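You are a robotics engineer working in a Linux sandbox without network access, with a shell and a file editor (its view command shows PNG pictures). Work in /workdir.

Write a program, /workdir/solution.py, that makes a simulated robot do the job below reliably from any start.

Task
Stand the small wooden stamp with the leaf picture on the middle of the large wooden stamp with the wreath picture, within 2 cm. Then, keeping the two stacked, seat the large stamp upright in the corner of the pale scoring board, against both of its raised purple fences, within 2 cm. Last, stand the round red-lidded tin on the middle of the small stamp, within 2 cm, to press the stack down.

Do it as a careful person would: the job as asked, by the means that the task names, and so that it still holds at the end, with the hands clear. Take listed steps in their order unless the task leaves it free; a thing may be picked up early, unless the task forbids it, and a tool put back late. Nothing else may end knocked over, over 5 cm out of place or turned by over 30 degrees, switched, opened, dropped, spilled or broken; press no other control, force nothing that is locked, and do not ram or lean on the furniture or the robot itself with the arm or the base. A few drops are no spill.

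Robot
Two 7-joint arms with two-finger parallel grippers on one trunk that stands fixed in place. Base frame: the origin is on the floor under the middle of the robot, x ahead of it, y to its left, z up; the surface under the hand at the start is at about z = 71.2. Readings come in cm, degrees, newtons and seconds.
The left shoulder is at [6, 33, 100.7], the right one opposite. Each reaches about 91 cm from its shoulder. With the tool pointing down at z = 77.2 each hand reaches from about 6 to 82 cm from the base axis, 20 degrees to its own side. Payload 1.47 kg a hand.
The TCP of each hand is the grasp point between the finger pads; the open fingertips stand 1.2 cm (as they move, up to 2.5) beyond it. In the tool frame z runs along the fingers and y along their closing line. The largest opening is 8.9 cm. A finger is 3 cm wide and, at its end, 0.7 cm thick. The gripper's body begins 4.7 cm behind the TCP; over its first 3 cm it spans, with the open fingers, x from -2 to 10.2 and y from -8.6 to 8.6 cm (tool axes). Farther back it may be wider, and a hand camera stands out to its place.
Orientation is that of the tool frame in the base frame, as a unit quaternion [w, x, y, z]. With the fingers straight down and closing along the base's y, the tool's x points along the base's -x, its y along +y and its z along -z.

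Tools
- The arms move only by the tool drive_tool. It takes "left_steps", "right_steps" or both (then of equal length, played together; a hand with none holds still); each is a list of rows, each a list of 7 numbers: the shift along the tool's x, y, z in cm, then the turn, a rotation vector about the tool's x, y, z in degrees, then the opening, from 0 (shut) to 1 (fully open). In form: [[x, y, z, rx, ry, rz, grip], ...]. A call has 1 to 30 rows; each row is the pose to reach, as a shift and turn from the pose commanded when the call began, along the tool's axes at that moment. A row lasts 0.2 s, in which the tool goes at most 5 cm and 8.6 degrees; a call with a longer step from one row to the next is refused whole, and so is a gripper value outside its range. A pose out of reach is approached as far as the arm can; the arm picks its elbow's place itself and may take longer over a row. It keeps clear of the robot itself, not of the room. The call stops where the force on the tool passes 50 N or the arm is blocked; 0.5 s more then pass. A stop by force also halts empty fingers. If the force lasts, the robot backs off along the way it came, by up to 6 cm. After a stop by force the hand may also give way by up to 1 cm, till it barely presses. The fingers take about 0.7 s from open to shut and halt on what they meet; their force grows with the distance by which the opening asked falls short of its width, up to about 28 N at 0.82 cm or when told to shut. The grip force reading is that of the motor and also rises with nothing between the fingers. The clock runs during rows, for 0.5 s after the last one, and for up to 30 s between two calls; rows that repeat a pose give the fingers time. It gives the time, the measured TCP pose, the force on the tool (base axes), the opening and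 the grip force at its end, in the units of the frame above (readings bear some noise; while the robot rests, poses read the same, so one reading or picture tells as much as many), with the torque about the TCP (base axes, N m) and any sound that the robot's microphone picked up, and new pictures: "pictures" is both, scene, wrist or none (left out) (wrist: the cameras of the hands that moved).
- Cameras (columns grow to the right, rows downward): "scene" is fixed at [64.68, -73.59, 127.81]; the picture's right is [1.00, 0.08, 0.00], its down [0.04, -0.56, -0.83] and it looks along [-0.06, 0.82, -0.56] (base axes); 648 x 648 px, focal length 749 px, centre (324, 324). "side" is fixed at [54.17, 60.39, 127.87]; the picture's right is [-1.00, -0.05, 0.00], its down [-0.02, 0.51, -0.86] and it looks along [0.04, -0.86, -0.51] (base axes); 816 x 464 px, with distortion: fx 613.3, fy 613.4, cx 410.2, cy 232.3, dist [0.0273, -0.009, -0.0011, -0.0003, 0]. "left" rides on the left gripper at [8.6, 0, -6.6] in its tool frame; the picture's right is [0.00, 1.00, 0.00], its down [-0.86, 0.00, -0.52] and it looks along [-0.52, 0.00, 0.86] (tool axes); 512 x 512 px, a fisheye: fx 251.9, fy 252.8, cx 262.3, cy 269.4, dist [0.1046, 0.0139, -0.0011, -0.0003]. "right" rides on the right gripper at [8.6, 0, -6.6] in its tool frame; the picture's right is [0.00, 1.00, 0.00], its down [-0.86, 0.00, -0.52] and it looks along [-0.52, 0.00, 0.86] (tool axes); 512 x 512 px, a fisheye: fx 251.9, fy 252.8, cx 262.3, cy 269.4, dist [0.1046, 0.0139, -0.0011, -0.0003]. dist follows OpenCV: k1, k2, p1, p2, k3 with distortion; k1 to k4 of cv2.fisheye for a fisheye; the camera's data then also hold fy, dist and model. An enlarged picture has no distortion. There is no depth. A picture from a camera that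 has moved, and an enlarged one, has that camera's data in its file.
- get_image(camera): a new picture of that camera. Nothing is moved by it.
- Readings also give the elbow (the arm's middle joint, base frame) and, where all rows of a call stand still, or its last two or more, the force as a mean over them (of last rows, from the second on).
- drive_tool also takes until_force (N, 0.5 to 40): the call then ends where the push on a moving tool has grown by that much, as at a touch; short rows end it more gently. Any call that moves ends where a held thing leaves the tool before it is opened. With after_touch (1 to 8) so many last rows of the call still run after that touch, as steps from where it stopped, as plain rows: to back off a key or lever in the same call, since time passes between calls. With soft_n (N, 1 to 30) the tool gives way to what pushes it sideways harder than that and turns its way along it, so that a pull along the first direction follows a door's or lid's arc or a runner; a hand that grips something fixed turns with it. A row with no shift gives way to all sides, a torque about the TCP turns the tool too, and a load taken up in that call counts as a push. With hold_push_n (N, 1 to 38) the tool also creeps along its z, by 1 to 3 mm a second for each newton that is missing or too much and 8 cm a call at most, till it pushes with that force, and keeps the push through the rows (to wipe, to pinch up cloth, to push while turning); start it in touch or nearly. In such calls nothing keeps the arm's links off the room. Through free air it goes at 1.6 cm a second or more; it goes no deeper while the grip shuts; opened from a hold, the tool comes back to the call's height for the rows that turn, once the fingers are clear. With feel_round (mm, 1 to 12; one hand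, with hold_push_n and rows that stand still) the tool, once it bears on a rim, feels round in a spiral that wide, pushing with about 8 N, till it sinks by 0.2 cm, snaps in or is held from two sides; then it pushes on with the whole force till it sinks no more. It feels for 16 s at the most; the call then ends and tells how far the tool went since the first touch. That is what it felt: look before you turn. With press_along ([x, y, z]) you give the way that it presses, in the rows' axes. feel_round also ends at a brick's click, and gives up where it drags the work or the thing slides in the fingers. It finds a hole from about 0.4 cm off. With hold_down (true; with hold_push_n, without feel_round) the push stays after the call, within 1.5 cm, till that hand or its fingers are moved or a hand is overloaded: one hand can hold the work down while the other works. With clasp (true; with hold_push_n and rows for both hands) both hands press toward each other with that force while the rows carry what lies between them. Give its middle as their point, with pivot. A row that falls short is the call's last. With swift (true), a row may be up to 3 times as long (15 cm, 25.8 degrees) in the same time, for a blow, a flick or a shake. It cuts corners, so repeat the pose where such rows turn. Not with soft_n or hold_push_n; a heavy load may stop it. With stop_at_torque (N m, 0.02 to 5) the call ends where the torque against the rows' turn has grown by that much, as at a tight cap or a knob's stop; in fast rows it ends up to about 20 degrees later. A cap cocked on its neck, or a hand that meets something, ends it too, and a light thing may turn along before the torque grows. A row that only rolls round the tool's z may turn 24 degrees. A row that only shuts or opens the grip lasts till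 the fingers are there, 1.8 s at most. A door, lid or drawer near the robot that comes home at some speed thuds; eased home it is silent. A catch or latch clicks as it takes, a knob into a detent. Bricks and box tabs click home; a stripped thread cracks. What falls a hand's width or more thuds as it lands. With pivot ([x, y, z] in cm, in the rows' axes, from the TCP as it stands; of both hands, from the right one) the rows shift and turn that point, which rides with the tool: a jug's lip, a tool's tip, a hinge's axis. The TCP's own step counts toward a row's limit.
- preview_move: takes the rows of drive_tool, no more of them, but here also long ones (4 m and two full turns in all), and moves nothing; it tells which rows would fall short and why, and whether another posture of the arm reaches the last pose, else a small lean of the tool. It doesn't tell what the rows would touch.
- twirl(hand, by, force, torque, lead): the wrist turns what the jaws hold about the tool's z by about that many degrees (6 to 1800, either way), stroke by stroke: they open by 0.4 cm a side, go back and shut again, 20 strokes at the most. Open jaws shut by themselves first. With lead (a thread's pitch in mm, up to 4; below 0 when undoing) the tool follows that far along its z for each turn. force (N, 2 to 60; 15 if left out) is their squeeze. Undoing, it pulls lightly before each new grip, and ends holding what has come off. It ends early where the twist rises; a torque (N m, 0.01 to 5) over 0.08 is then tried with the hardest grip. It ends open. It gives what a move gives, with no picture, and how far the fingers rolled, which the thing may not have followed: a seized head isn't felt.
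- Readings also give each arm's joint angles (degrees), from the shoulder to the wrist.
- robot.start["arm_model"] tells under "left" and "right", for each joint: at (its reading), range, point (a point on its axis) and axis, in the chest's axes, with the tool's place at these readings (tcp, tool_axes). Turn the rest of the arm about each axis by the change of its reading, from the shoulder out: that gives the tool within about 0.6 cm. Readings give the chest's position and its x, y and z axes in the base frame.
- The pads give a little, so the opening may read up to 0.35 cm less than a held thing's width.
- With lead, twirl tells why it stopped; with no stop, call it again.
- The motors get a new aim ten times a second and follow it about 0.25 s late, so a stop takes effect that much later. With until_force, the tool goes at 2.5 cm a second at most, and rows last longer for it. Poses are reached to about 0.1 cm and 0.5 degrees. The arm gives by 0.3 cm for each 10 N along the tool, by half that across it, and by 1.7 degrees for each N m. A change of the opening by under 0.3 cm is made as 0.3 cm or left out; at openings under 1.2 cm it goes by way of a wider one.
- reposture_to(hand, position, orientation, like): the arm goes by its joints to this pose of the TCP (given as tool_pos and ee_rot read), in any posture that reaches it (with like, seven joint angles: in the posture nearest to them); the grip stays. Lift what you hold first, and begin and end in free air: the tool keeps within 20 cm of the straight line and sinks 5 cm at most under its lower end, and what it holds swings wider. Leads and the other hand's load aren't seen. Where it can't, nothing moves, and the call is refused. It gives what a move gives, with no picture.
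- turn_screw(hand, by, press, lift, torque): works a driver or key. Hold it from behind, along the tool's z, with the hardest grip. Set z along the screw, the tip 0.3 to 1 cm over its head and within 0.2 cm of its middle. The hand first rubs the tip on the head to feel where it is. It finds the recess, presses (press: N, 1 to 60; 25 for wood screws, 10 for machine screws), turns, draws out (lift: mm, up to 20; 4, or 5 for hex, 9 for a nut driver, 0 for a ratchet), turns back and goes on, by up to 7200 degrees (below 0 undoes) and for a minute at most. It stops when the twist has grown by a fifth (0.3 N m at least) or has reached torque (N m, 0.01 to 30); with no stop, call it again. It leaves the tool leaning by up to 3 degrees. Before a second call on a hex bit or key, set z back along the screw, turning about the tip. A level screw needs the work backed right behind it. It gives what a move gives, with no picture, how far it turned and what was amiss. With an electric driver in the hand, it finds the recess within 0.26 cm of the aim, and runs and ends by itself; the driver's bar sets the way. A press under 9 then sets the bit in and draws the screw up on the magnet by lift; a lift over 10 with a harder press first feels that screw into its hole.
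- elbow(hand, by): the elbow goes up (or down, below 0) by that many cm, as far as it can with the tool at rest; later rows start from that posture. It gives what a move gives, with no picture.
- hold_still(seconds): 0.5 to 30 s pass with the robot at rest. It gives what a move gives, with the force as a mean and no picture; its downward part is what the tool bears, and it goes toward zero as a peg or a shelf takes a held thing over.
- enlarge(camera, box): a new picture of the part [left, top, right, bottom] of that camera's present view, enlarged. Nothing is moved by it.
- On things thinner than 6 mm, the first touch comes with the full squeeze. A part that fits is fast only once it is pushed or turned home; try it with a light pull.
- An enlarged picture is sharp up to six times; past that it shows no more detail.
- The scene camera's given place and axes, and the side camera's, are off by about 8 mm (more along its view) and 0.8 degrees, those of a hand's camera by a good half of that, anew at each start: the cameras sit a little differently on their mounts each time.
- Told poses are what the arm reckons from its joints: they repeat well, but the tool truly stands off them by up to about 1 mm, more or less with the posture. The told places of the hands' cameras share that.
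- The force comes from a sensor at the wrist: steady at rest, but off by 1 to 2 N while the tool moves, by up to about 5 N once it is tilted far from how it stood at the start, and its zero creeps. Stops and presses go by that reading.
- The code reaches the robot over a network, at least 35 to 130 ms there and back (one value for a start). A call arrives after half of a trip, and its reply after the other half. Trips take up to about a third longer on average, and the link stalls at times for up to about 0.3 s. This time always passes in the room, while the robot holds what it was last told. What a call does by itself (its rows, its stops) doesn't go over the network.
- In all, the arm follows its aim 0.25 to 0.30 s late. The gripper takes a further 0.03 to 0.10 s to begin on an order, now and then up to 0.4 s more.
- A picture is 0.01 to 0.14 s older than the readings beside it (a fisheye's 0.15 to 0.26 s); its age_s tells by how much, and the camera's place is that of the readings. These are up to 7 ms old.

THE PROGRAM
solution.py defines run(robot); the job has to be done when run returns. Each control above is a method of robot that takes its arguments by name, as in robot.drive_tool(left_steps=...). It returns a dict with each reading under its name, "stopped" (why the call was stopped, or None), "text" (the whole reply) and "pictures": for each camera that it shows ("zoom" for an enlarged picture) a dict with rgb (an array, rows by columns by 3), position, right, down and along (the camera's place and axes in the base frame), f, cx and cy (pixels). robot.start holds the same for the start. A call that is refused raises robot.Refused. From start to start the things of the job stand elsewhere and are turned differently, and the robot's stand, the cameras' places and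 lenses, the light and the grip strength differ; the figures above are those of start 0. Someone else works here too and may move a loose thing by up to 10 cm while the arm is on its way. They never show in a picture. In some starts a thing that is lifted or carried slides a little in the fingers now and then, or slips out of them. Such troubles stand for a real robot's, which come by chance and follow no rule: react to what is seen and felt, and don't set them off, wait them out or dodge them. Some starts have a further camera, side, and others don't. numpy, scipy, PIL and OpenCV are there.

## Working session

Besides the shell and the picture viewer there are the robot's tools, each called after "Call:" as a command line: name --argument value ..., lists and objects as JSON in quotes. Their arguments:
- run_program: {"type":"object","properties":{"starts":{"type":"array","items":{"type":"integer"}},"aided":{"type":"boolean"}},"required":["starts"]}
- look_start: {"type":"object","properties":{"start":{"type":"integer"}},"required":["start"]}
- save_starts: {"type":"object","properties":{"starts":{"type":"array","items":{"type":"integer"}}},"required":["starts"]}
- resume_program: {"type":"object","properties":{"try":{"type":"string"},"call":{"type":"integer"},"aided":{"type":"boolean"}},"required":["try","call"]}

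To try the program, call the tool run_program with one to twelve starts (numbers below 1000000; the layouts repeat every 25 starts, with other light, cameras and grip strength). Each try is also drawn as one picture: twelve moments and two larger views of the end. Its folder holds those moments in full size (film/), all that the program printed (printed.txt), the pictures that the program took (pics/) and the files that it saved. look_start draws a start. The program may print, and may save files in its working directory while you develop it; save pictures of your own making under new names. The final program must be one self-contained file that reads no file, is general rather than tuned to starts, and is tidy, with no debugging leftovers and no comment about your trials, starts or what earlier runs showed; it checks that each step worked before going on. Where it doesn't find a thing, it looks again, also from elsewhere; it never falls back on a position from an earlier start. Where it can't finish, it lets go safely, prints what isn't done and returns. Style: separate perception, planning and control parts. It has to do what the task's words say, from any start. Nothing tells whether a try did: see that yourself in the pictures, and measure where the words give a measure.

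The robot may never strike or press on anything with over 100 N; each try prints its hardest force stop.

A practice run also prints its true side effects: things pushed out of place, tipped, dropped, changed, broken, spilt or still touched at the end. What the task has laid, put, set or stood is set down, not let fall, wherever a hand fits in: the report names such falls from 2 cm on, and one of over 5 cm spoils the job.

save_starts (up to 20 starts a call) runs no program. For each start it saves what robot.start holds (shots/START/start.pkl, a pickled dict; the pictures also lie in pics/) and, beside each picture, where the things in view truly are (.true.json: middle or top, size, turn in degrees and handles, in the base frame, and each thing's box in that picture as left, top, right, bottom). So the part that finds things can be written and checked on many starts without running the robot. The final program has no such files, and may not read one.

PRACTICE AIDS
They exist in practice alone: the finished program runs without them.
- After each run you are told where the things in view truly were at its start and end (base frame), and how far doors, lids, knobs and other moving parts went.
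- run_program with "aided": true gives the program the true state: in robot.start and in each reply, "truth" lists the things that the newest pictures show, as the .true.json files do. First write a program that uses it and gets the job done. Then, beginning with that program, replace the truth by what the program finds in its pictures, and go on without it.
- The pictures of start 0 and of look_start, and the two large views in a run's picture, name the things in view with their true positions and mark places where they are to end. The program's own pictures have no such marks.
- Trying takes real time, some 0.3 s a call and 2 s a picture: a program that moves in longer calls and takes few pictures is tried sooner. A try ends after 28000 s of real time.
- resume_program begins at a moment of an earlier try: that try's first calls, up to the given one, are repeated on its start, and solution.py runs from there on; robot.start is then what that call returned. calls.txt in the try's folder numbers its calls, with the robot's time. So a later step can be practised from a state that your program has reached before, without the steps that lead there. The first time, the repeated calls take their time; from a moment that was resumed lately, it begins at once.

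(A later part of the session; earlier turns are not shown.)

```bash
cd /workdir; ls; ls dev; ls runs; wc -l dev/*.py solution.py; cat dev/p0_head.py
```

```text
dev
pics
runs
shots
solution.py
start0
aided_v1.py
cam.py
events.py
logm.py
m.png
m2.png
mont.py
p0_head.py
p1_perc.py
sheet.py
sheet_right_0.png
sheet_scene_0.png
sheet_scene_12.png
t1.py
table.py
003_start0
004_start0
005_start1
005_start10
005_start11
005_start12
005_start2
005_start3
005_start4
005_start5
005_start6
005_start7
005_start8
005_start9
   98 dev/aided_v1.py
   21 dev/cam.py
   25 dev/events.py
   11 dev/logm.py
    8 dev/mont.py
   91 dev/p0_head.py
  290 dev/p1_perc.py
   13 dev/sheet.py
   20 dev/t1.py
   16 dev/table.py
   98 solution.py
  691 total
"""Stack two stamps, seat the stack in the scoring board's corner and weigh it down with the tin.

Lengths are in cm and angles in degrees; places are in the robot's base frame.
"""

from dataclasses import dataclass, replace
from functools import lru_cache
from itertools import product

import cv2
import numpy as np
from scipy import ndimage
from scipy.optimize import least_squares
from scipy.spatial.transform import Rotation

UP = np.array([0.0, 0.0, 1.0])
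DESK_Z = 71.2
WORK_AREA = ((32.0, 102.0), (-55.0, 40.0))

LEAF, WREATH, TIN, BOARD = "leaf stamp", "wreath stamp", "tin", "scoring board"

# Half sizes. The board's x points to its long fence and its y to the short one.
HALF = {
    LEAF: np.array([1.8, 1.8, 1.2]),
    WREATH: np.array([2.3, 2.3, 1.2]),
    TIN: np.array([3.1, 3.1, 1.85]),
    BOARD: np.array([7.0, 9.5, 0.6]),
}
FENCE_HEIGHT = 0.5
FENCE_CORNER = np.array([5.5, 7.9])


def wrap(angle, period=360.0):
    return (angle + period / 2) % period - period / 2


def turn_about(axis, angle):
    return Rotation.from_rotvec(np.radians(angle) * np.asarray(axis, float)).as_matrix()


def direction(heading):
    return turn_about(UP, heading)[:, 0]


def bearing(vector):
    return float(np.degrees(np.arctan2(vector[1], vector[0])))


def gap_xy(a, b):
    return float(np.hypot(a[0] - b[0], a[1] - b[1]))


@dataclass(frozen=True, eq=False)
class Pose:
    """A frame: its origin, and its axes as the columns of a matrix."""

    pos: np.ndarray
    rot: np.ndarray

    @staticmethod
    def level(pos, yaw):
        return Pose(np.array(pos, float), turn_about(UP, yaw))

    @property
    def yaw(self):
        return bearing(self.rot[:, 0])

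    def to_base(self, points):
        return points @ self.rot.T + self.pos

    def to_local(self, points):
        return (points - self.pos) @ self.rot

    def shifted(self, shift):
        return Pose(self.pos + shift, self.rot)

    def inverse(self):
        return Pose(-self.pos @ self.rot, self.rot.T)

    def __matmul__(self, other):
        return Pose(self.to_base(other.pos), self.rot @ other.rot)

    def turn_to(self, other):
        """The rotation vector, in this frame's axes, that turns it into the other."""
        return np.degrees(Rotation.from_matrix(self.rot.T @ other.rot).as_rotvec())

    def toward(self, other, share):
        return Pose(self.pos + share * (other.pos - self.pos),
                    self.rot @ turn_about(self.turn_to(other), share))
```

```bash
cd /workdir; cat dev/p1_perc.py; cat dev/t1.py
```

```text
# ======================================================================================
# Perception
# ======================================================================================

class View:
    """A picture with its camera. `mount` corrects the told place and axes of the camera."""

    def __init__(self, name, picture, mount=np.zeros(6)):
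        self.name, self.picture = name, picture
        told = Pose(np.array(picture["position"], float),
                    np.column_stack([picture[axis] for axis in ("right", "down", "along")]))
        self.camera = told @ Pose(mount[:3], turn_about(mount[3:], 1.0))

    def remounted(self, mount):
        return View(self.name, self.picture, mount)

    def project(self, points):
        """The pixels of base-frame points; far outside the picture for those behind the lens."""
        lens = self.picture
        x, y, z = np.moveaxis(self.camera.to_local(points), -1, 0)
        radius = np.hypot(x, y) + 1e-9
        angle = np.arctan2(radius, z)
        if lens.get("model") == "fisheye":
            scale = angle * np.polyval([*lens["dist"][::-1], 1.0], angle ** 2) / radius
            u, v, in_front = x * scale, y * scale, angle < 1.3
        else:
            k1, k2, p1, p2, k3 = lens.get("dist", np.zeros(5))
            in_front = angle < 0.9
            x, y = (np.where(in_front, w / np.maximum(z, 1e-6), 0.0) for w in (x, y))
            r2 = x * x + y * y
            scale = np.polyval([k3, k2, k1, 1.0], r2)
            u = x * scale + 2 * p1 * x * y + p2 * (r2 + 2 * x * x)
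            v = y * scale + p1 * (r2 + 2 * y * y) + 2 * p2 * x * y
        pixels = np.stack([lens["f"] * u + lens["cx"],
                           lens.get("fy", lens["f"]) * v + lens["cy"]], axis=-1)
        return np.where(in_front[..., None], pixels, -1e4)

    def shows(self, pixels):
        height, width = self.picture["rgb"].shape[:2]
        return ((pixels > 2) & (pixels < [width - 3, height - 3])).all(axis=-1)

    def plan_view(self, image, xs, ys, z):
        """The image as seen from above on the level z; rows run along x and columns along y."""
        grid = np.stack(np.meshgrid(xs, ys, [z], indexing="ij"), axis=-1)[:, :, 0]
        return sample(image, self.project(grid))

    def slid_to(self, pose, kind, z):
        """The pose slid along the line of sight to its top till its middle is at height z."""
        sight = pose.pos + HALF[kind][2] * UP - self.camera.pos
        return pose.shifted(sight * (z - pose.pos[2]) / sight[2])


def sample(image, pixels):
    pixels = pixels.astype(np.float32)
    return cv2.remap(image, pixels[..., 0], pixels[..., 1], cv2.INTER_LINEAR,
                     borderMode=cv2.BORDER_REPLICATE)


def marking(kind, view):
    """A picture in which the marking of this kind of thing is brighter than what is around it."""
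    rgb = view.picture["rgb"].astype(np.float32)
    if kind == BOARD:
        _, green, blue = np.moveaxis(cv2.GaussianBlur(rgb, (0, 0), 0.8), -1, 0)
        return (blue - green) / (blue + green + 12)
    return rgb[..., 1] if kind == TIN else -rgb[..., 1]


LEAF_SHAPE = [1.29, 0.64, 0.3]
WREATH_SHAPE = [1.15, 0.44]
LABEL_RADIUS = [2.55]

def circle(radius, angles):
    return radius * np.column_stack([np.cos(np.radians(angles)), np.sin(np.radians(angles))])


@lru_cache
def outlines(kind):
    """The anticlockwise outlines of the marking on a thing's top, in the thing's frame."""
    if kind == LEAF:
        phase = np.radians(np.arange(0, 360, 5.0))
        along = LEAF_SHAPE[0] * np.sin(phase)
        return [np.column_stack([LEAF_SHAPE[1] * np.cos(phase) * np.abs(np.cos(phase)) ** 0.8 + LEAF_SHAPE[2] * along, along])]
    if kind == WREATH:
        return [middle + circle(WREATH_SHAPE[1], np.arange(0, 360, 20))
                for middle in circle(WREATH_SHAPE[0], np.arange(7) * 360 / 7)]
    if kind == TIN:
        return [circle(LABEL_RADIUS[0], np.arange(0, 360, 5))]
    (x, y, _), (inner_x, inner_y) = HALF[BOARD], FENCE_CORNER
    corners = np.array([(x, -y), (x, y), (-x, y), (-x, inner_y), (inner_x, inner_y), (inner_x, -y)])
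    return [np.vstack([np.linspace(a, b, int(gap_xy(a, b) / 0.3), endpoint=False)
                       for a, b in zip(corners, np.roll(corners, -1, axis=0))])]


@lru_cache
def edge_model(kind):
    """Points on the clean stretches of the marking's edge, and the outward normals there."""
    points, normals = [], []
    for outline in outlines(kind):
        ahead, behind = (np.roll(outline, step, axis=0) - outline for step in (-1, 1))
        bend = np.abs(wrap(np.array([bearing(a) - bearing(-b) for a, b in zip(ahead, behind)])))
        sharp = ndimage.maximum_filter1d(bend > 30, 3, mode="wrap")
        tangent = (ahead - behind) / np.linalg.norm(ahead - behind, axis=1, keepdims=True)
        normal = tangent[:, ::-1] * [1, -1]
        if kind == WREATH:
            sharp |= np.abs(normal @ outline.mean(axis=0)) < 0.55 * WREATH_SHAPE[0]
        points.append(outline[~sharp])
        normals.append(normal[~sharp])
    top = HALF[kind][2] + (FENCE_HEIGHT if kind == BOARD else 0.0)
    return (np.insert(np.vstack(points), 2, top, axis=1), np.insert(np.vstack(normals), 2, 0.0, axis=1))


@lru_cache
def template(kind, yaw, cell):
    """The marking turned by yaw as in a plan view, and the part of the patch that counts."""
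    fine = 4
    size = 2 * int(np.hypot(*HALF[kind][:2]) / cell) + 1

    def paint(shapes):
        canvas = np.zeros((size * fine, size * fine), np.uint8)
        for shape in shapes:
            turned = shape @ turn_about(UP, yaw)[:2, :2].T
            cv2.fillPoly(canvas, [np.round(16 * (turned[:, ::-1] * fine / cell + (size * fine - 1) / 2))
                                  .astype(np.int32)], 255, shift=4)
        return cv2.resize(canvas, (size, size), interpolation=cv2.INTER_AREA).astype(np.float32) / 255

    face = (circle(HALF[TIN][0], np.arange(0, 360, 10)) if kind == TIN
            else np.array([(1, 1), (-1, 1), (-1, -1), (1, -1)]) * HALF[kind][:2])
    inset = 1.15 if kind == BOARD else 0.92
    weight = paint([face * inset])
    mark = paint(outlines(kind))
    return (mark - (mark * weight).sum() / weight.sum()) * weight, weight


SEARCH_YAWS = {LEAF: range(0, 180, 12), WREATH: range(0, 51, 9), TIN: [0], BOARD: range(0, 360, 6)}


def candidates(kind, view, image, z, area, count=3):
    """The poses with the middle at height z whose template fits the picture best."""
    cell = 0.5 if kind == BOARD else 0.15
    xs, ys = (np.arange(low - HALF[kind][1], high + HALF[kind][1], cell) for low, high in area)
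    plan = view.plan_view(image, xs, ys, z + edge_model(kind)[0][0, 2])
    if kind == BOARD:
        plan, noise = np.clip(plan, 0.1, 0.35), 0.03
    else:
        plan, noise = np.sign(plan) * np.log(np.abs(plan) + 5), 0.15
    scores = []
    for yaw in SEARCH_YAWS[kind]:
        mark, weight = template(kind, yaw, cell)
        mean, square = (cv2.filter2D(p, -1, weight / weight.sum()) for p in (plan, plan * plan))
        spread = np.sqrt(np.maximum(square - mean * mean, 0) + noise ** 2)
        scores.append(cv2.filter2D(plan, -1, mark / np.sqrt((mark ** 2).sum() * weight.sum())) / spread)
    best, found = np.max(scores, axis=0), []
    for _ in range(count):
        i, j = np.unravel_index(best.argmax(), best.shape)
        if best[i, j] < 0.5:
            break
        yaw = SEARCH_YAWS[kind][int(np.argmax([score[i, j] for score in scores]))]
        found.append(Pose.level([xs[i], ys[j], z], yaw))
        best[np.hypot(*np.meshgrid(xs - xs[i], ys - ys[j], indexing="ij")) < HALF[kind][0]] = 0
    return found


@dataclass(frozen=True, eq=False)
class Sighting:
    """A thing found in a picture: its pose, and the edge pixels that the pose was fitted to."""

    kind: str
    view: View
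    pose: Pose
    points: np.ndarray
    pixels: np.ndarray
    normals: np.ndarray
    contrast: float

    def errors(self, pose, view):
        return ((view.project(pose.to_base(self.points)) - self.pixels) * self.normals).sum(axis=1)

    @property
    def distance(self):
        return float(np.linalg.norm(self.pose.pos - self.view.camera.pos))

    @property
    def quality(self):
        """The share of the marking's edge that shows where the pose puts it."""
        errors = self.errors(self.pose, self.view)
        slack = 0.45 + (0.08 if self.kind == BOARD else 0.03) * self.view.picture["f"] / self.distance
        return float((np.abs(errors - np.median(errors)) < slack).sum() / len(edge_model(self.kind)[0]))


def trace_edges(kind, view, image, pose, reach):
    """Looks for the marking's edge within `reach` cm of where the pose puts it."""
    points, normals = edge_model(kind)
    if kind == BOARD:
        side_shows = ((pose.to_local(view.camera.pos) - points) * normals).sum(axis=1) > 0
        points = points - FENCE_HEIGHT * side_shows[:, None] * UP
    pixels, beside, outside = (view.project(pose.to_base(points + 0.01 * offset))
                               for offset in (0 * normals, np.cross(UP, normals), normals))
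    tangent = beside - pixels
    tangent /= np.linalg.norm(tangent, axis=1, keepdims=True) + 1e-9
    across = tangent[:, ::-1] * [1, -1]
    scale = 100 * ((outside - pixels) * across).sum(axis=1)
    across *= np.sign(scale)[:, None]
    limit = max(2.0, reach * np.median(np.abs(scale)))
    steps = np.arange(-limit - 2, limit + 2.01, 0.5)
    line = pixels[:, None] + steps[:, None] * across[:, None]
    profile = np.mean([sample(image, line + k * tangent[:, None]) for k in (-0.7, 0, 0.7)], axis=0)
    fall = -ndimage.gaussian_filter1d(profile, 1.5, axis=1, order=1, mode="nearest")
    rows, peak = np.arange(len(points)), 4 + fall[:, 4:-4].argmax(axis=1)
    before, at, after = (fall[rows, peak + k] for k in (-1, 0, 1))
    offset = steps[peak] + 0.25 * (before - after) / np.minimum(before - 2 * at + after, -1e-9)
    inner, outer = profile[rows, peak - 4], profile[rows, peak + 4]
    contrast = (inner - outer) / (1.0 if kind == BOARD else np.abs(inner + outer) + 10)
    good = (at >= np.maximum(before, after)) & (contrast > 0.1) & view.shows(pixels)
    if good.sum() < 12:
        return None
    return Sighting(kind, view, pose, points[good], (pixels + offset[:, None] * across)[good],
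                    across[good], float(np.median(contrast[good])))


def nudged(pose, change):
    return Pose(pose.pos + change[:3], turn_about(UP, change[3]) @ pose.rot)


def fit_edges(kind, view, image, pose, z_doubt=2.0):
    """Refines place and yaw. A common offset of all edge pixels takes up the picture's blur."""
    z = pose.pos[2]
    for reach in np.array([0.3, 0.2, 0.1]) * (3 if kind == BOARD else 1):
        seen = trace_edges(kind, view, image, pose, reach)
        if seen is None:
            return None

        def errors(x):
            return np.r_[seen.errors(nudged(seen.pose, x), view) + x[4],
                         (seen.pose.pos[2] + x[2] - z) / z_doubt, BIAS[kind] * x[4], x[3] / 100]

        pose = nudged(pose, least_squares(errors, np.zeros(5), loss="soft_l1", f_scale=0.3, max_nfev=25).x)
    return replace(seen, pose=pose)

BIAS={LEAF:3,WREATH:1,TIN:100,BOARD:1}

def square_up(seen):
    """Of the seven turns that fit the wreath's dots, takes the one that fits the block's sides."""
    image = np.log(seen.view.picture["rgb"][..., 1].astype(np.float32) + 5)
    along = np.linspace(-1.9, 1.9, 12)

    def step_at_sides(pose):
        rims = [np.vstack([np.column_stack([np.full(12, half), along, np.full(12, HALF[WREATH][2])])
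                           @ turn_about(UP, side) for side in range(0, 360, 90)]) for half in (2.05, 2.5)]
        inner, outer = sample(image, seen.view.project(pose.to_base(np.array(rims))))
        return np.mean(np.minimum(inner - outer, 0.6)) - np.std(inner)

    turns = [turn_about(UP, k * 360 / 7) for k in range(7)]
    best = max(turns, key=lambda turn: step_at_sides(Pose(seen.pose.pos, seen.pose.rot @ turn)))
    return replace(seen, pose=Pose(seen.pose.pos, seen.pose.rot @ best), points=seen.points @ best)


def find_all(kind, view, heights, area=WORK_AREA):
    image = marking(kind, view)
    fits = [fit_edges(kind, view, image, pose)
            for z in heights for pose in candidates(kind, view, image, z, area)]
    return [square_up(f) if kind == WREATH else f for f in fits if f]


def calibrate(sightings):
    """The mount corrections, by camera, under which all pictures agree on things at rest on the desk."""
    cameras = sorted({seen.view.name for seen in sightings})
    kinds = sorted({seen.kind for seen in sightings})
    start = {}
    for kind in kinds:
        seen = min((s for s in sightings if s.kind == kind), key=lambda s: s.distance)
        start[kind] = seen.view.slid_to(seen.pose, kind, DESK_Z + HALF[kind][2])
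    period = {LEAF: 180, WREATH: 360 / 7, TIN: None, BOARD: 360}

    def unpack(x):
        mounts = dict(zip(cameras, x[:6 * len(cameras)].reshape(-1, 6)))
        return mounts, dict(zip(kinds, x[6 * len(cameras):].reshape(-1, 2)))

    yaws = np.zeros(len(sightings))
    def errors(x):
        mounts, shifts = unpack(x[:-len(sightings)])
        parts = [np.concatenate(list(mounts.values())) * 0.5, x[-len(sightings):] / 100]
        for seen, turn in zip(sightings, x[-len(sightings):]):
            pose = Pose(start[seen.kind].pos + [*shifts[seen.kind], 0], turn_about(UP, turn) @ seen.pose.rot)
            miss = seen.errors(pose, seen.view.remounted(mounts[seen.view.name]))
            parts.append((miss - miss.mean()) * np.sqrt(20 / len(miss)) * (2 if seen.kind == BOARD else 1))
        return np.concatenate(parts)

    x = np.zeros(6 * len(cameras) + 2 * len(kinds) + len(sightings))
    x = least_squares(errors, x, loss="soft_l1", f_scale=0.3, max_nfev=40).x
    return unpack(x[:-len(sightings)])[0]
import pickle,sys,time,numpy as np
exec(open('p0_head.py').read()+open('p1_perc.py').read())
N={'leaf stamp':LEAF,'wreath stamp':WREATH,'sealed brads tin':TIN,'scoring board face':BOARD}
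def truth(r):
    T={}
    for t in r['truth']:
        k=N.get(t['name'])
        if k==BOARD: T[k]=Pose.level(np.array(t['top'])-[0,0,.6],t['yaw']+90)
        elif k: T[k]=Pose.level(t['centre'],t['yaw'])
    return T
if __name__=='__main__':
  for s in sys.argv[1:]:
    log=pickle.load(open(f'../runs/005_start{s}/log.pkl','rb')); T=truth(log[0][1])
    for tag,r in log[:4]:
        v=View('right',r['pictures']['right']); t0=time.time(); o=[]
        for k in HALF:
            for f in find_all(k,v,[DESK_Z+HALF[k][2]]):
                e=f.pose.pos-T[k].pos
                o.append(f"{k[:4]} e={np.round(e,1)} y={wrap(f.pose.yaw-T[k].yaw,90):.0f} q={f.quality:.2f} c={f.contrast:.2f}")
        print(s,tag,'%.1fs'%(time.time()-t0),' | '.join(o))
```

```bash
cd /workdir; cat dev/aided_v1.py; cat dev/logm.py dev/mont.py dev/events.py
```

```text
import numpy as np, pickle
from scipy.spatial.transform import Rotation as Ro, Slerp

TABLE=71.2
SIZE={'leaf':(3.6,2.4),'wreath':(4.6,2.4),'tin':(6.2,3.7)}
NAMES={'leaf stamp':'leaf','wreath stamp':'wreath','sealed brads tin':'tin','scoring board face':'board'}
UP=np.array([0,0,1.])
def rot(q): return Ro.from_quat([q[1],q[2],q[3],q[0]]).as_matrix()
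def ori(h,t):
    h,t=np.radians([h,t])
    z=np.array([np.sin(t)*np.cos(h),np.sin(t)*np.sin(h),-np.cos(t)]);x=np.array([np.cos(t)*np.cos(h),np.cos(t)*np.sin(h),np.sin(t)])
    return np.c_[x,np.cross(z,x),z]
def tip(w): return 1.2+np.sqrt(5.5**2-(3.55-(8.87-w)/2)**2)-4.2
def tcp_for(kind,foot,h,t):
    w,H=SIZE[kind]; low={'leaf':.6,'wreath':.85,'tin':1.2}[kind]
    X,Z=np.meshgrid(np.linspace(-1.5,1.5,16),tip(w)-np.linspace(0,3.6,19))
    s,c=np.sin(np.radians(t)),np.cos(np.radians(t))
    a,u=X*c+Z*s,X*s-Z*c
    dz=low-u.min(); m=u+dz<H
    d=np.array([np.cos(np.radians(h)),np.sin(np.radians(h)),0])
    return np.array(foot)-d*a[m].mean()+UP*dz
def slack(p,R):
    c=p-24.7*R[:,2]-np.array([6,-33,100.7]); ax=c@R[:,2]
    return 64.55-np.hypot(ax,np.sqrt(c@c-ax*ax)-7.6)
def wrap(a,m=360): return (a+m/2)%m-m/2

def run(robot):
    S={'r':robot.start}; log=[('start',robot.start)]; T={}
    def note(r,tag):
        S['r']=r
        if r['pictures']:
            log.append((tag,r))
            for t in r['truth']:
                if t['name'] in NAMES:
                    k=NAMES[t['name']]
                    new=(np.array(t['top'] if k=='board' else [*t['centre'][:2],t['foot_top_z'][0]]),t['yaw'],t.get('tilt'))
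                    if k not in T or np.abs(new[0]-T[k][0]).max()>0 or new[1:]!=T[k][1:]: print('      ',k,new)
                    T[k]=new
        print(f"{tag}: t={r['t']} p={r['right_tool_pos']} F={r['right_force']} o={r['right_opening']} g={r['right_finger_force']} q={r['right_joint angles']} stop={r['stopped']}",{k:v for k,v in r.items() if 'sound' in k or 'hear' in k},flush=True)
        if r['stopped'] or 'short' in r['text']: print('   TEXT',[l for l in r['text'].split('\n') if not l.startswith(('left_','right_','chest'))], list(r))
    def pose(h='right'): return np.array(S['r'][h+'_tool_pos']),rot(S['r'][h+'_ee_rot'])
    def go(tag,p,R=None,w=None,pic='wrist',cm=4,h='right',rest=1,**kw):
        p0,R0=pose(h); R=R0 if R is None else R
        if w is not None: S['g']=min(1,w/8.9)
        d=R0.T@(np.array(p)-p0); rv=np.degrees(Ro.from_matrix(R0.T@R).as_rotvec())
        n=int(min(28,max(1,np.ceil(np.linalg.norm(d)/cm),np.ceil(np.linalg.norm(rv)/8))))
        rows=[[*(d*i/n),*(rv*i/n),S['g']] for i in range(1,n+1)]; rows+=rows[-1:]*rest
        if pic: kw['pictures']=pic
        note(robot.drive_tool(**{h+'_steps':rows},**kw),tag); return S['r']
    def plan(kind,dst,yaw):
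        best=None; foot=T[kind][0]
        for h in ([T[kind][1]+90*k for k in range(4)] if kind!='tin' else range(-30,60,10)):
          for h2 in ([yaw+90*k for k in range(4)] if kind!='tin' else range(-30,60,10)):
            for t in range(20,61,5):
                c=0.02*abs(t-35)
                for f,hh in ((foot,h),(dst,h2)):
                    p=tcp_for(kind,f,hh,t); sl=slack(p,ori(hh,t))
                    c+=max(0,2-sl)*2+(1e3 if sl<0.2 else 0)+(wrap(hh-np.degrees(np.arctan2(f[1]+33,f[0]-6)))/45)**2
                if best is None or c<best[0]: best=(c,wrap(h),wrap(h2),t)
        print('PLAN',kind,best); return best[1:]
    def transfer(kind,goal):
        w=SIZE[kind][0]
        for _ in range(3):
            dst,yaw=goal(); h,h2,t=plan(kind,dst,yaw); f=T[kind][0]
            p=tcp_for(kind,f,h,t)
            go('over '+kind,p+UP*10,ori(h,t),8.9)
            go('hover '+kind,p+UP*5,ori(h,t))
            if np.abs(T[kind][0]-f).max()<.3: break
        go('down '+kind,p,ori(h,t),min(8.9,w+2.4),cm=1,until_force=6)
        go('shut '+kind,p,ori(h,t),w-1.0,rest=3)
        go('lift '+kind,p+UP*3.3,ori(h,t),cm=1)
        q=tcp_for(kind,dst,h2,t); d=np.array([np.cos(np.radians(h2)),np.sin(np.radians(h2)),0])
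        go('near '+kind,np.r_[(q-d*7)[:2],p[2]+3.3],ori(h2,t),cm=2.5)
        dst,yaw=goal(); h2=h2+wrap(yaw-h2,90) if kind!='tin' else h2; q=tcp_for(kind,dst,h2,t)
        go('rise '+kind,q-d*7+UP*1.3,ori(h2,t),cm=2)
        if kind=='wreath': q=q+[-.8,-.8,0]
        go('above '+kind,q+UP*1.0,ori(h2,t),cm=2)
        go('touch '+kind,q-UP*.6,ori(h2,t),cm=.1,until_force=3)
        if kind=='wreath':
            go('ease',pose()[0]+UP*.15,ori(h2,t),pic=None)
            go('fence1',pose()[0]+[1.3,0,0],ori(h2,t),cm=.1,until_force=3)
            go('fence2',pose()[0]+[0,1.3,0],ori(h2,t),cm=.1,until_force=3)
            go('touch2',pose()[0]-UP*.6,ori(h2,t),cm=.1,until_force=3)
        go('open '+kind,pose()[0],None,min(8.9,w+2),rest=3)
        go('clear '+kind,pose()[0]+UP*5-d*1,None,cm=1.5)
        go('back '+kind,pose()[0]+UP*5-d*6,None,8.9,pic='both')
    try:
        S['g']=1; note(robot.start,'start')
        go('park',[42,42,98],h='left',pic=None)
        go('s1',[58,-12,92],ori(90,0))
        go('s2',[56,-10,95],ori(0,25))
        go('s3',[58,-2,86],ori(20,50))
        transfer('leaf',lambda:(T['wreath'][0]+UP*2.4,T['wreath'][1]))
        transfer('wreath',lambda:(T['board'][0]+[3.1,5.4,0],T['board'][1]))
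        go('s4',[58,-14,90],ori(10,40))
        transfer('tin',lambda:(T['leaf'][0]+UP*2.4,0))
    finally:
        pickle.dump(log,open('log.pkl','wb'))
import pickle,sys,cv2,numpy as np
W=int(sys.argv[1]); cols=int(sys.argv[2]); ims=[]
for spec in sys.argv[3:]:
    d,tags=spec.split(':'); log=pickle.load(open(d+'/log.pkl','rb'))
    for tag in tags.split(','):
        cam='right'
        if '@' in tag: tag,cam=tag.split('@')
        r=[r for t,r in log if t==tag.replace('_',' ')][-1]
        im=cv2.resize(r['pictures'][cam]['rgb'],(W,W),interpolation=cv2.INTER_AREA); cv2.putText(im,d[-7:]+' '+tag,(5,18),0,0.6,(255,255,0),2); ims.append(im)
while len(ims)%cols: ims.append(np.zeros_like(ims[0]))
cv2.imwrite('dev/m.png',np.vstack([np.hstack(ims[i:i+cols]) for i in range(0,len(ims),cols)])[...,::-1])
import sys,cv2,numpy as np
out,W,cols=sys.argv[1],int(sys.argv[2]),int(sys.argv[3]); ims=[]
for f in sys.argv[4:]:
    im=cv2.imread(f); h,w=im.shape[:2]; k=W/max(h,w)
    r=cv2.resize(im,None,fx=k,fy=k,interpolation=cv2.INTER_AREA if k<1 else cv2.INTER_CUBIC)[:W,:W]; o=np.zeros((W,W,3),np.uint8); o[:r.shape[0],:r.shape[1]]=r
    cv2.putText(o,f.split('/')[-1][:-4],(5,18),0,0.6,(0,255,255),2); ims.append(o)
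while len(ims)%cols: ims.append(np.zeros_like(ims[0]))
cv2.imwrite(out,np.vstack([np.hstack(ims[i:i+cols]) for i in range(0,len(ims),cols)]))
import pickle,sys,numpy as np,glob
from scipy.spatial.transform import Rotation as Ro
N={'leaf stamp':'leaf','wreath stamp':'wreath','sealed brads tin':'tin','scoring board':'board','sealed ink pad':'ink'}
def rot(q): return Ro.from_quat([q[1],q[2],q[3],q[0]]).as_matrix()
for d in sys.argv[1:]:
    log=pickle.load(open(d+'/log.pkl','rb')); T={}; out=[]; rel=None; elb=200; held=None; off=None
    for tag,r in log:
        p,R=np.array(r['right_tool_pos']),rot(r['right_ee_rot']); elb=min(elb,r['right_elbow'][2])
        if tag.startswith('shut'): held=tag.split()[1]; rel=None
        if tag.startswith('open'): held=None
        for t in r['truth']:
            k=N.get(t['name'])
            if not k or 'centre' not in t: continue
            c=np.array(t['centre'])
            if k==held:
                x=R.T@(c-p)
                if rel is not None and (np.linalg.norm(x-rel)>0.25 or t['tilt']>2): out.append(f"{tag}: in-hand {np.round(x-rel,1)} tilt {t['tilt']}")
                rel=x
            elif k in T and np.linalg.norm(c-T[k])>0.7 and not(held=='wreath' and k=='leaf'): out.append(f"{tag}: {k} moved {np.round(c-T[k],1)} hand dist {np.linalg.norm(p-T[k]):.0f}")
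            T[k]=c
        if held=='wreath':
            o=np.linalg.norm((T['leaf']-T['wreath'])[:2])
            if off is not None and abs(o-off)>0.15: out.append(f'{tag}: leaf off {o:.1f}')
            off=o
    print(d,'elbow min',elb,*out,sep='\n   ' if out else ' ')
```

```bash
cd /workdir; python dev/logm.py 400 4 runs/005_start1:start@scene,s1,s2,s3,hover_leaf,near_leaf,touch_leaf,back_leaf,near_wreath,back_wreath,near_tin,back_tin; cat runs/005_start1/printed.txt | head -30; cat shots/1/pics/*scene*.true.json | head -c 3000
```

```text
       leaf (array([68.3, -2.5, 71.2]), 162.0, 0)
       wreath (array([61.3, -5.4, 71.2]), -166.0, 0)
       board (array([ 81.4, -10. ,  72.4]), -90.0, None)
       tin (array([ 50. , -28.9,  71.2]), -105.0, 0)
start: t=0.0 p=[57.85, -30.73, 101.95] F=[0.0, 0.0, 0.0] o=8.87 g=0.0 q=[115.6, -40.4, -88.8, 96.1, -40.6, 86.0, -149.5] stop=None {}
park: t=2.8 p=[57.83, -30.68, 101.95] F=[-0.1, 0.1, 0.1] o=8.87 g=0.0 q=[115.6, -40.4, -88.8, 96.2, -40.5, 86.0, -149.5] stop=None {}
s1: t=6.0 p=[58.01, -12.03, 92.0] F=[-0.4, 0.3, 0.0] o=8.87 g=0.1 q=[152.1, -35.2, -117.3, 97.4, -33.2, 68.7, -46.6] stop=None {}
s2: t=9.3 p=[56.03, -10.05, 94.95] F=[0.0, 0.3, 0.0] o=8.87 g=0.1 q=[151.9, -5.9, -123.8, 123.8, -30.2, 33.3, 49.6] stop=None {}
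s3: t=10.9 p=[57.93, -1.98, 86.01] F=[0.3, 0.4, 0.3] o=8.87 g=0.0 q=[157.8, -32.9, -124.8, 121.2, -124.1, 27.9, 110.9] stop=None {}
PLAN leaf (np.float64(1.0371912806529076), -18.0, 14.0, 35)
over leaf: t=13.0 p=[67.75, -2.32, 84.58] F=[-0.1, 0.3, 0.3] o=8.87 g=0.0 q=[172.3, -55.2, -121.3, 89.0, -89.3, 64.4, 97.2] stop=None {}
hover leaf: t=14.3 p=[67.72, -2.24, 79.73] F=[0.0, 0.4, 0.3] o=8.87 g=0.1 q=[173.4, -60.5, -122.9, 88.4, -94.7, 63.8, 100.9] stop=None {}
down leaf: t=17.2 p=[67.69, -2.32, 74.59] F=[0.2, 0.3, 0.3] o=6.0 g=0.1 q=[173.5, -67.4, -123.2, 87.3, -101.7, 63.4, 103.5] stop=None {}
       leaf (array([68.4, -2.6, 71.3]), 162.0, 0)
shut leaf: t=18.6 p=[67.83, -2.34, 74.71] F=[0.0, 0.2, 0.3] o=3.59 g=23.1 q=[173.5, -67.4, -123.1, 87.0, -101.6, 63.4, 103.2] stop=None {}
       leaf (array([68.3, -2.5, 74.5]), 162.0, 0)
lift leaf: t=20.3 p=[67.66, -2.32, 77.95] F=[0.4, 0.5, 0.0] o=3.59 g=23.6 q=[171.8, -64.3, -120.6, 89.0, -99.5, 64.8, 102.1] stop=None {}
       leaf (array([54.5, -7.1, 74.5]), -166.0, 0)
near leaf: t=22.3 p=[53.9, -7.23, 77.96] F=[0.1, 0.3, 0.2] o=3.59 g=23.2 q=[144.1, -49.2, -114.0, 128.2, -113.4, 41.8, 95.1] stop=None {}
       leaf (array([54.5, -7.1, 74.9]), -166.0, 0)
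rise leaf: t=23.4 p=[53.89, -7.2, 78.33] F=[0.1, 0.3, 0.2] o=3.59 g=23.4 q=[143.5, -48.8, -113.5, 128.4, -112.8, 41.4, 94.2] stop=None {}
       leaf (array([61.3, -5.4, 74.6]), -166.0, 0)
above leaf: t=25.0 p=[60.71, -5.58, 78.03] F=[0.0, 0.3, 0.1] o=3.59 g=23.6 q=[150.9, -55.6, -118.1, 114.4, -109.1, 40.9, 85.4] stop=None {}
       leaf (array([61.3, -5.4, 73.6]), -166.0, 0)
touch leaf: t=28.1 p=[60.72, -5.52, 77.02] F=[0.3, 0.3, 0.6] o=3.59 g=23.6 q=[151.6, -56.9, -119.0, 113.8, -110.8, 41.0, 86.3] stop=stopped in row 12 (right hand): the force on the tool changed by as much as was asked; the commanded pose now lies on the row's line, as far along as the tool got {}
   TEXT ['t: 28.1', "right joints allow a turn about the tool's z of: [110.0, -270.0]", "stopped in row 12 (right hand): the force on the tool changed by as much as was asked; the commanded pose now lies on the row's line, as far along as the tool got"] ['stopped', 'text', 't', 'left_tool_pos', 'left_ee_rot', 'left_force', 'left_wrist_torque', 'left_opening', 'left_finger_force', 'left_joint angles', 'left_elbow', 'right_tool_pos', 'right_ee_rot', 'right_force', 'right_wrist_torque', 'right_opening', 'right_finger_force', 'right_joint angles', 'right_elbow', "right joints allow a turn about the tool's z of", 'chest position', 'chest axes', 'stopped in row 12 (right hand)', 'truth', 'pictures']
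open leaf: t=29.8 p=[60.72, -5.52, 77.02] F=[0.1, 0.3, 0.5] o=5.6 g=0.0 q=[151.6, -56.9, -119.0, 113.8, -110.8, 41.0, 86.3] stop=None {}
clear leaf: t=31.4 p=[59.75, -5.82, 82.02] F=[0.1, 0.2, 0.2] o=5.6 g=0.0 q=[146.6, -51.0, -112.8, 117.7, -103.3, 41.6, 82.3] stop=None {}
back leaf: t=32.6 p=[53.95, -7.22, 87.06] F=[0.3, 0.4, 0.2] o=8.87 g=0.0 q=[133.3, -39.3, -100.4, 130.2, -95.2, 39.4, 83.0] stop=None {}
PLAN wreath (np.float64(0.47280198655393146), 14.0, 0.0, 45)
{"time_s": 0.0, "things": [{"name": "leaf stamp", "centre": [68.3, -2.5, 72.4], "size": [3.6, 3.6, 2.4], "yaw": 162.0, "tilt": 0, "foot_top_z": [71.2, 73.6], "box": [316, 489, 362, 539]}, {"name": "wreath stamp", "centre": [61.3, -5.4, 72.4], "size": [4.6, 4.6, 2.4], "yaw": -166.0, "tilt": 0, "foot_top_z": [71.2, 73.6], "box": [333, 430, 389, 485]}, {"name": "scoring board face", "top": [81.4, -10.0, 72.4], "size": [15.4, 10.8], "yaw": -90.0}, {"name": "sealed brads tin", "centre": [50.0, -28.9, 73.0], "size": [6.2, 6.2, 3.7], "yaw": -105.0, "tilt": 0, "foot_top_z": [71.2, 74.9], "box": [257, 280, 305, 331]}, {"name": "sealed ink pad", "centre": [81.4, 15.0, 72.1], "size": [7.7, 5.0, 1.8], "yaw": -90.0, "tilt": 0, "foot_top_z": [71.2, 73.0]}, {"name": "thick leather planner", "centre": [68.5, -57.5, 75.4], "size": [19.5, 24.5, 3.0], "yaw": -93.0, "tilt": 0, "foot_top_z": [73.9, 76.9], "box": [0, 192, 153, 350]}, {"name": "scoring board", "centre": [81.4, -10.0, 72.0], "size": [19.0, 14.0, 1.7], "yaw": -90.0, "tilt": 0, "foot_top_z": [71.2, 72.9], "box": [81, 462, 312, 648]}, {"name": "thin leather planner", "centre": [67.0, -58.0, 72.5], "size": [20.5, 25.0, 2.7], "yaw": -91.0, "tilt": 0, "foot_top_z": [71.2, 73.9], "box": [0, 242, 165, 366]}]}
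```

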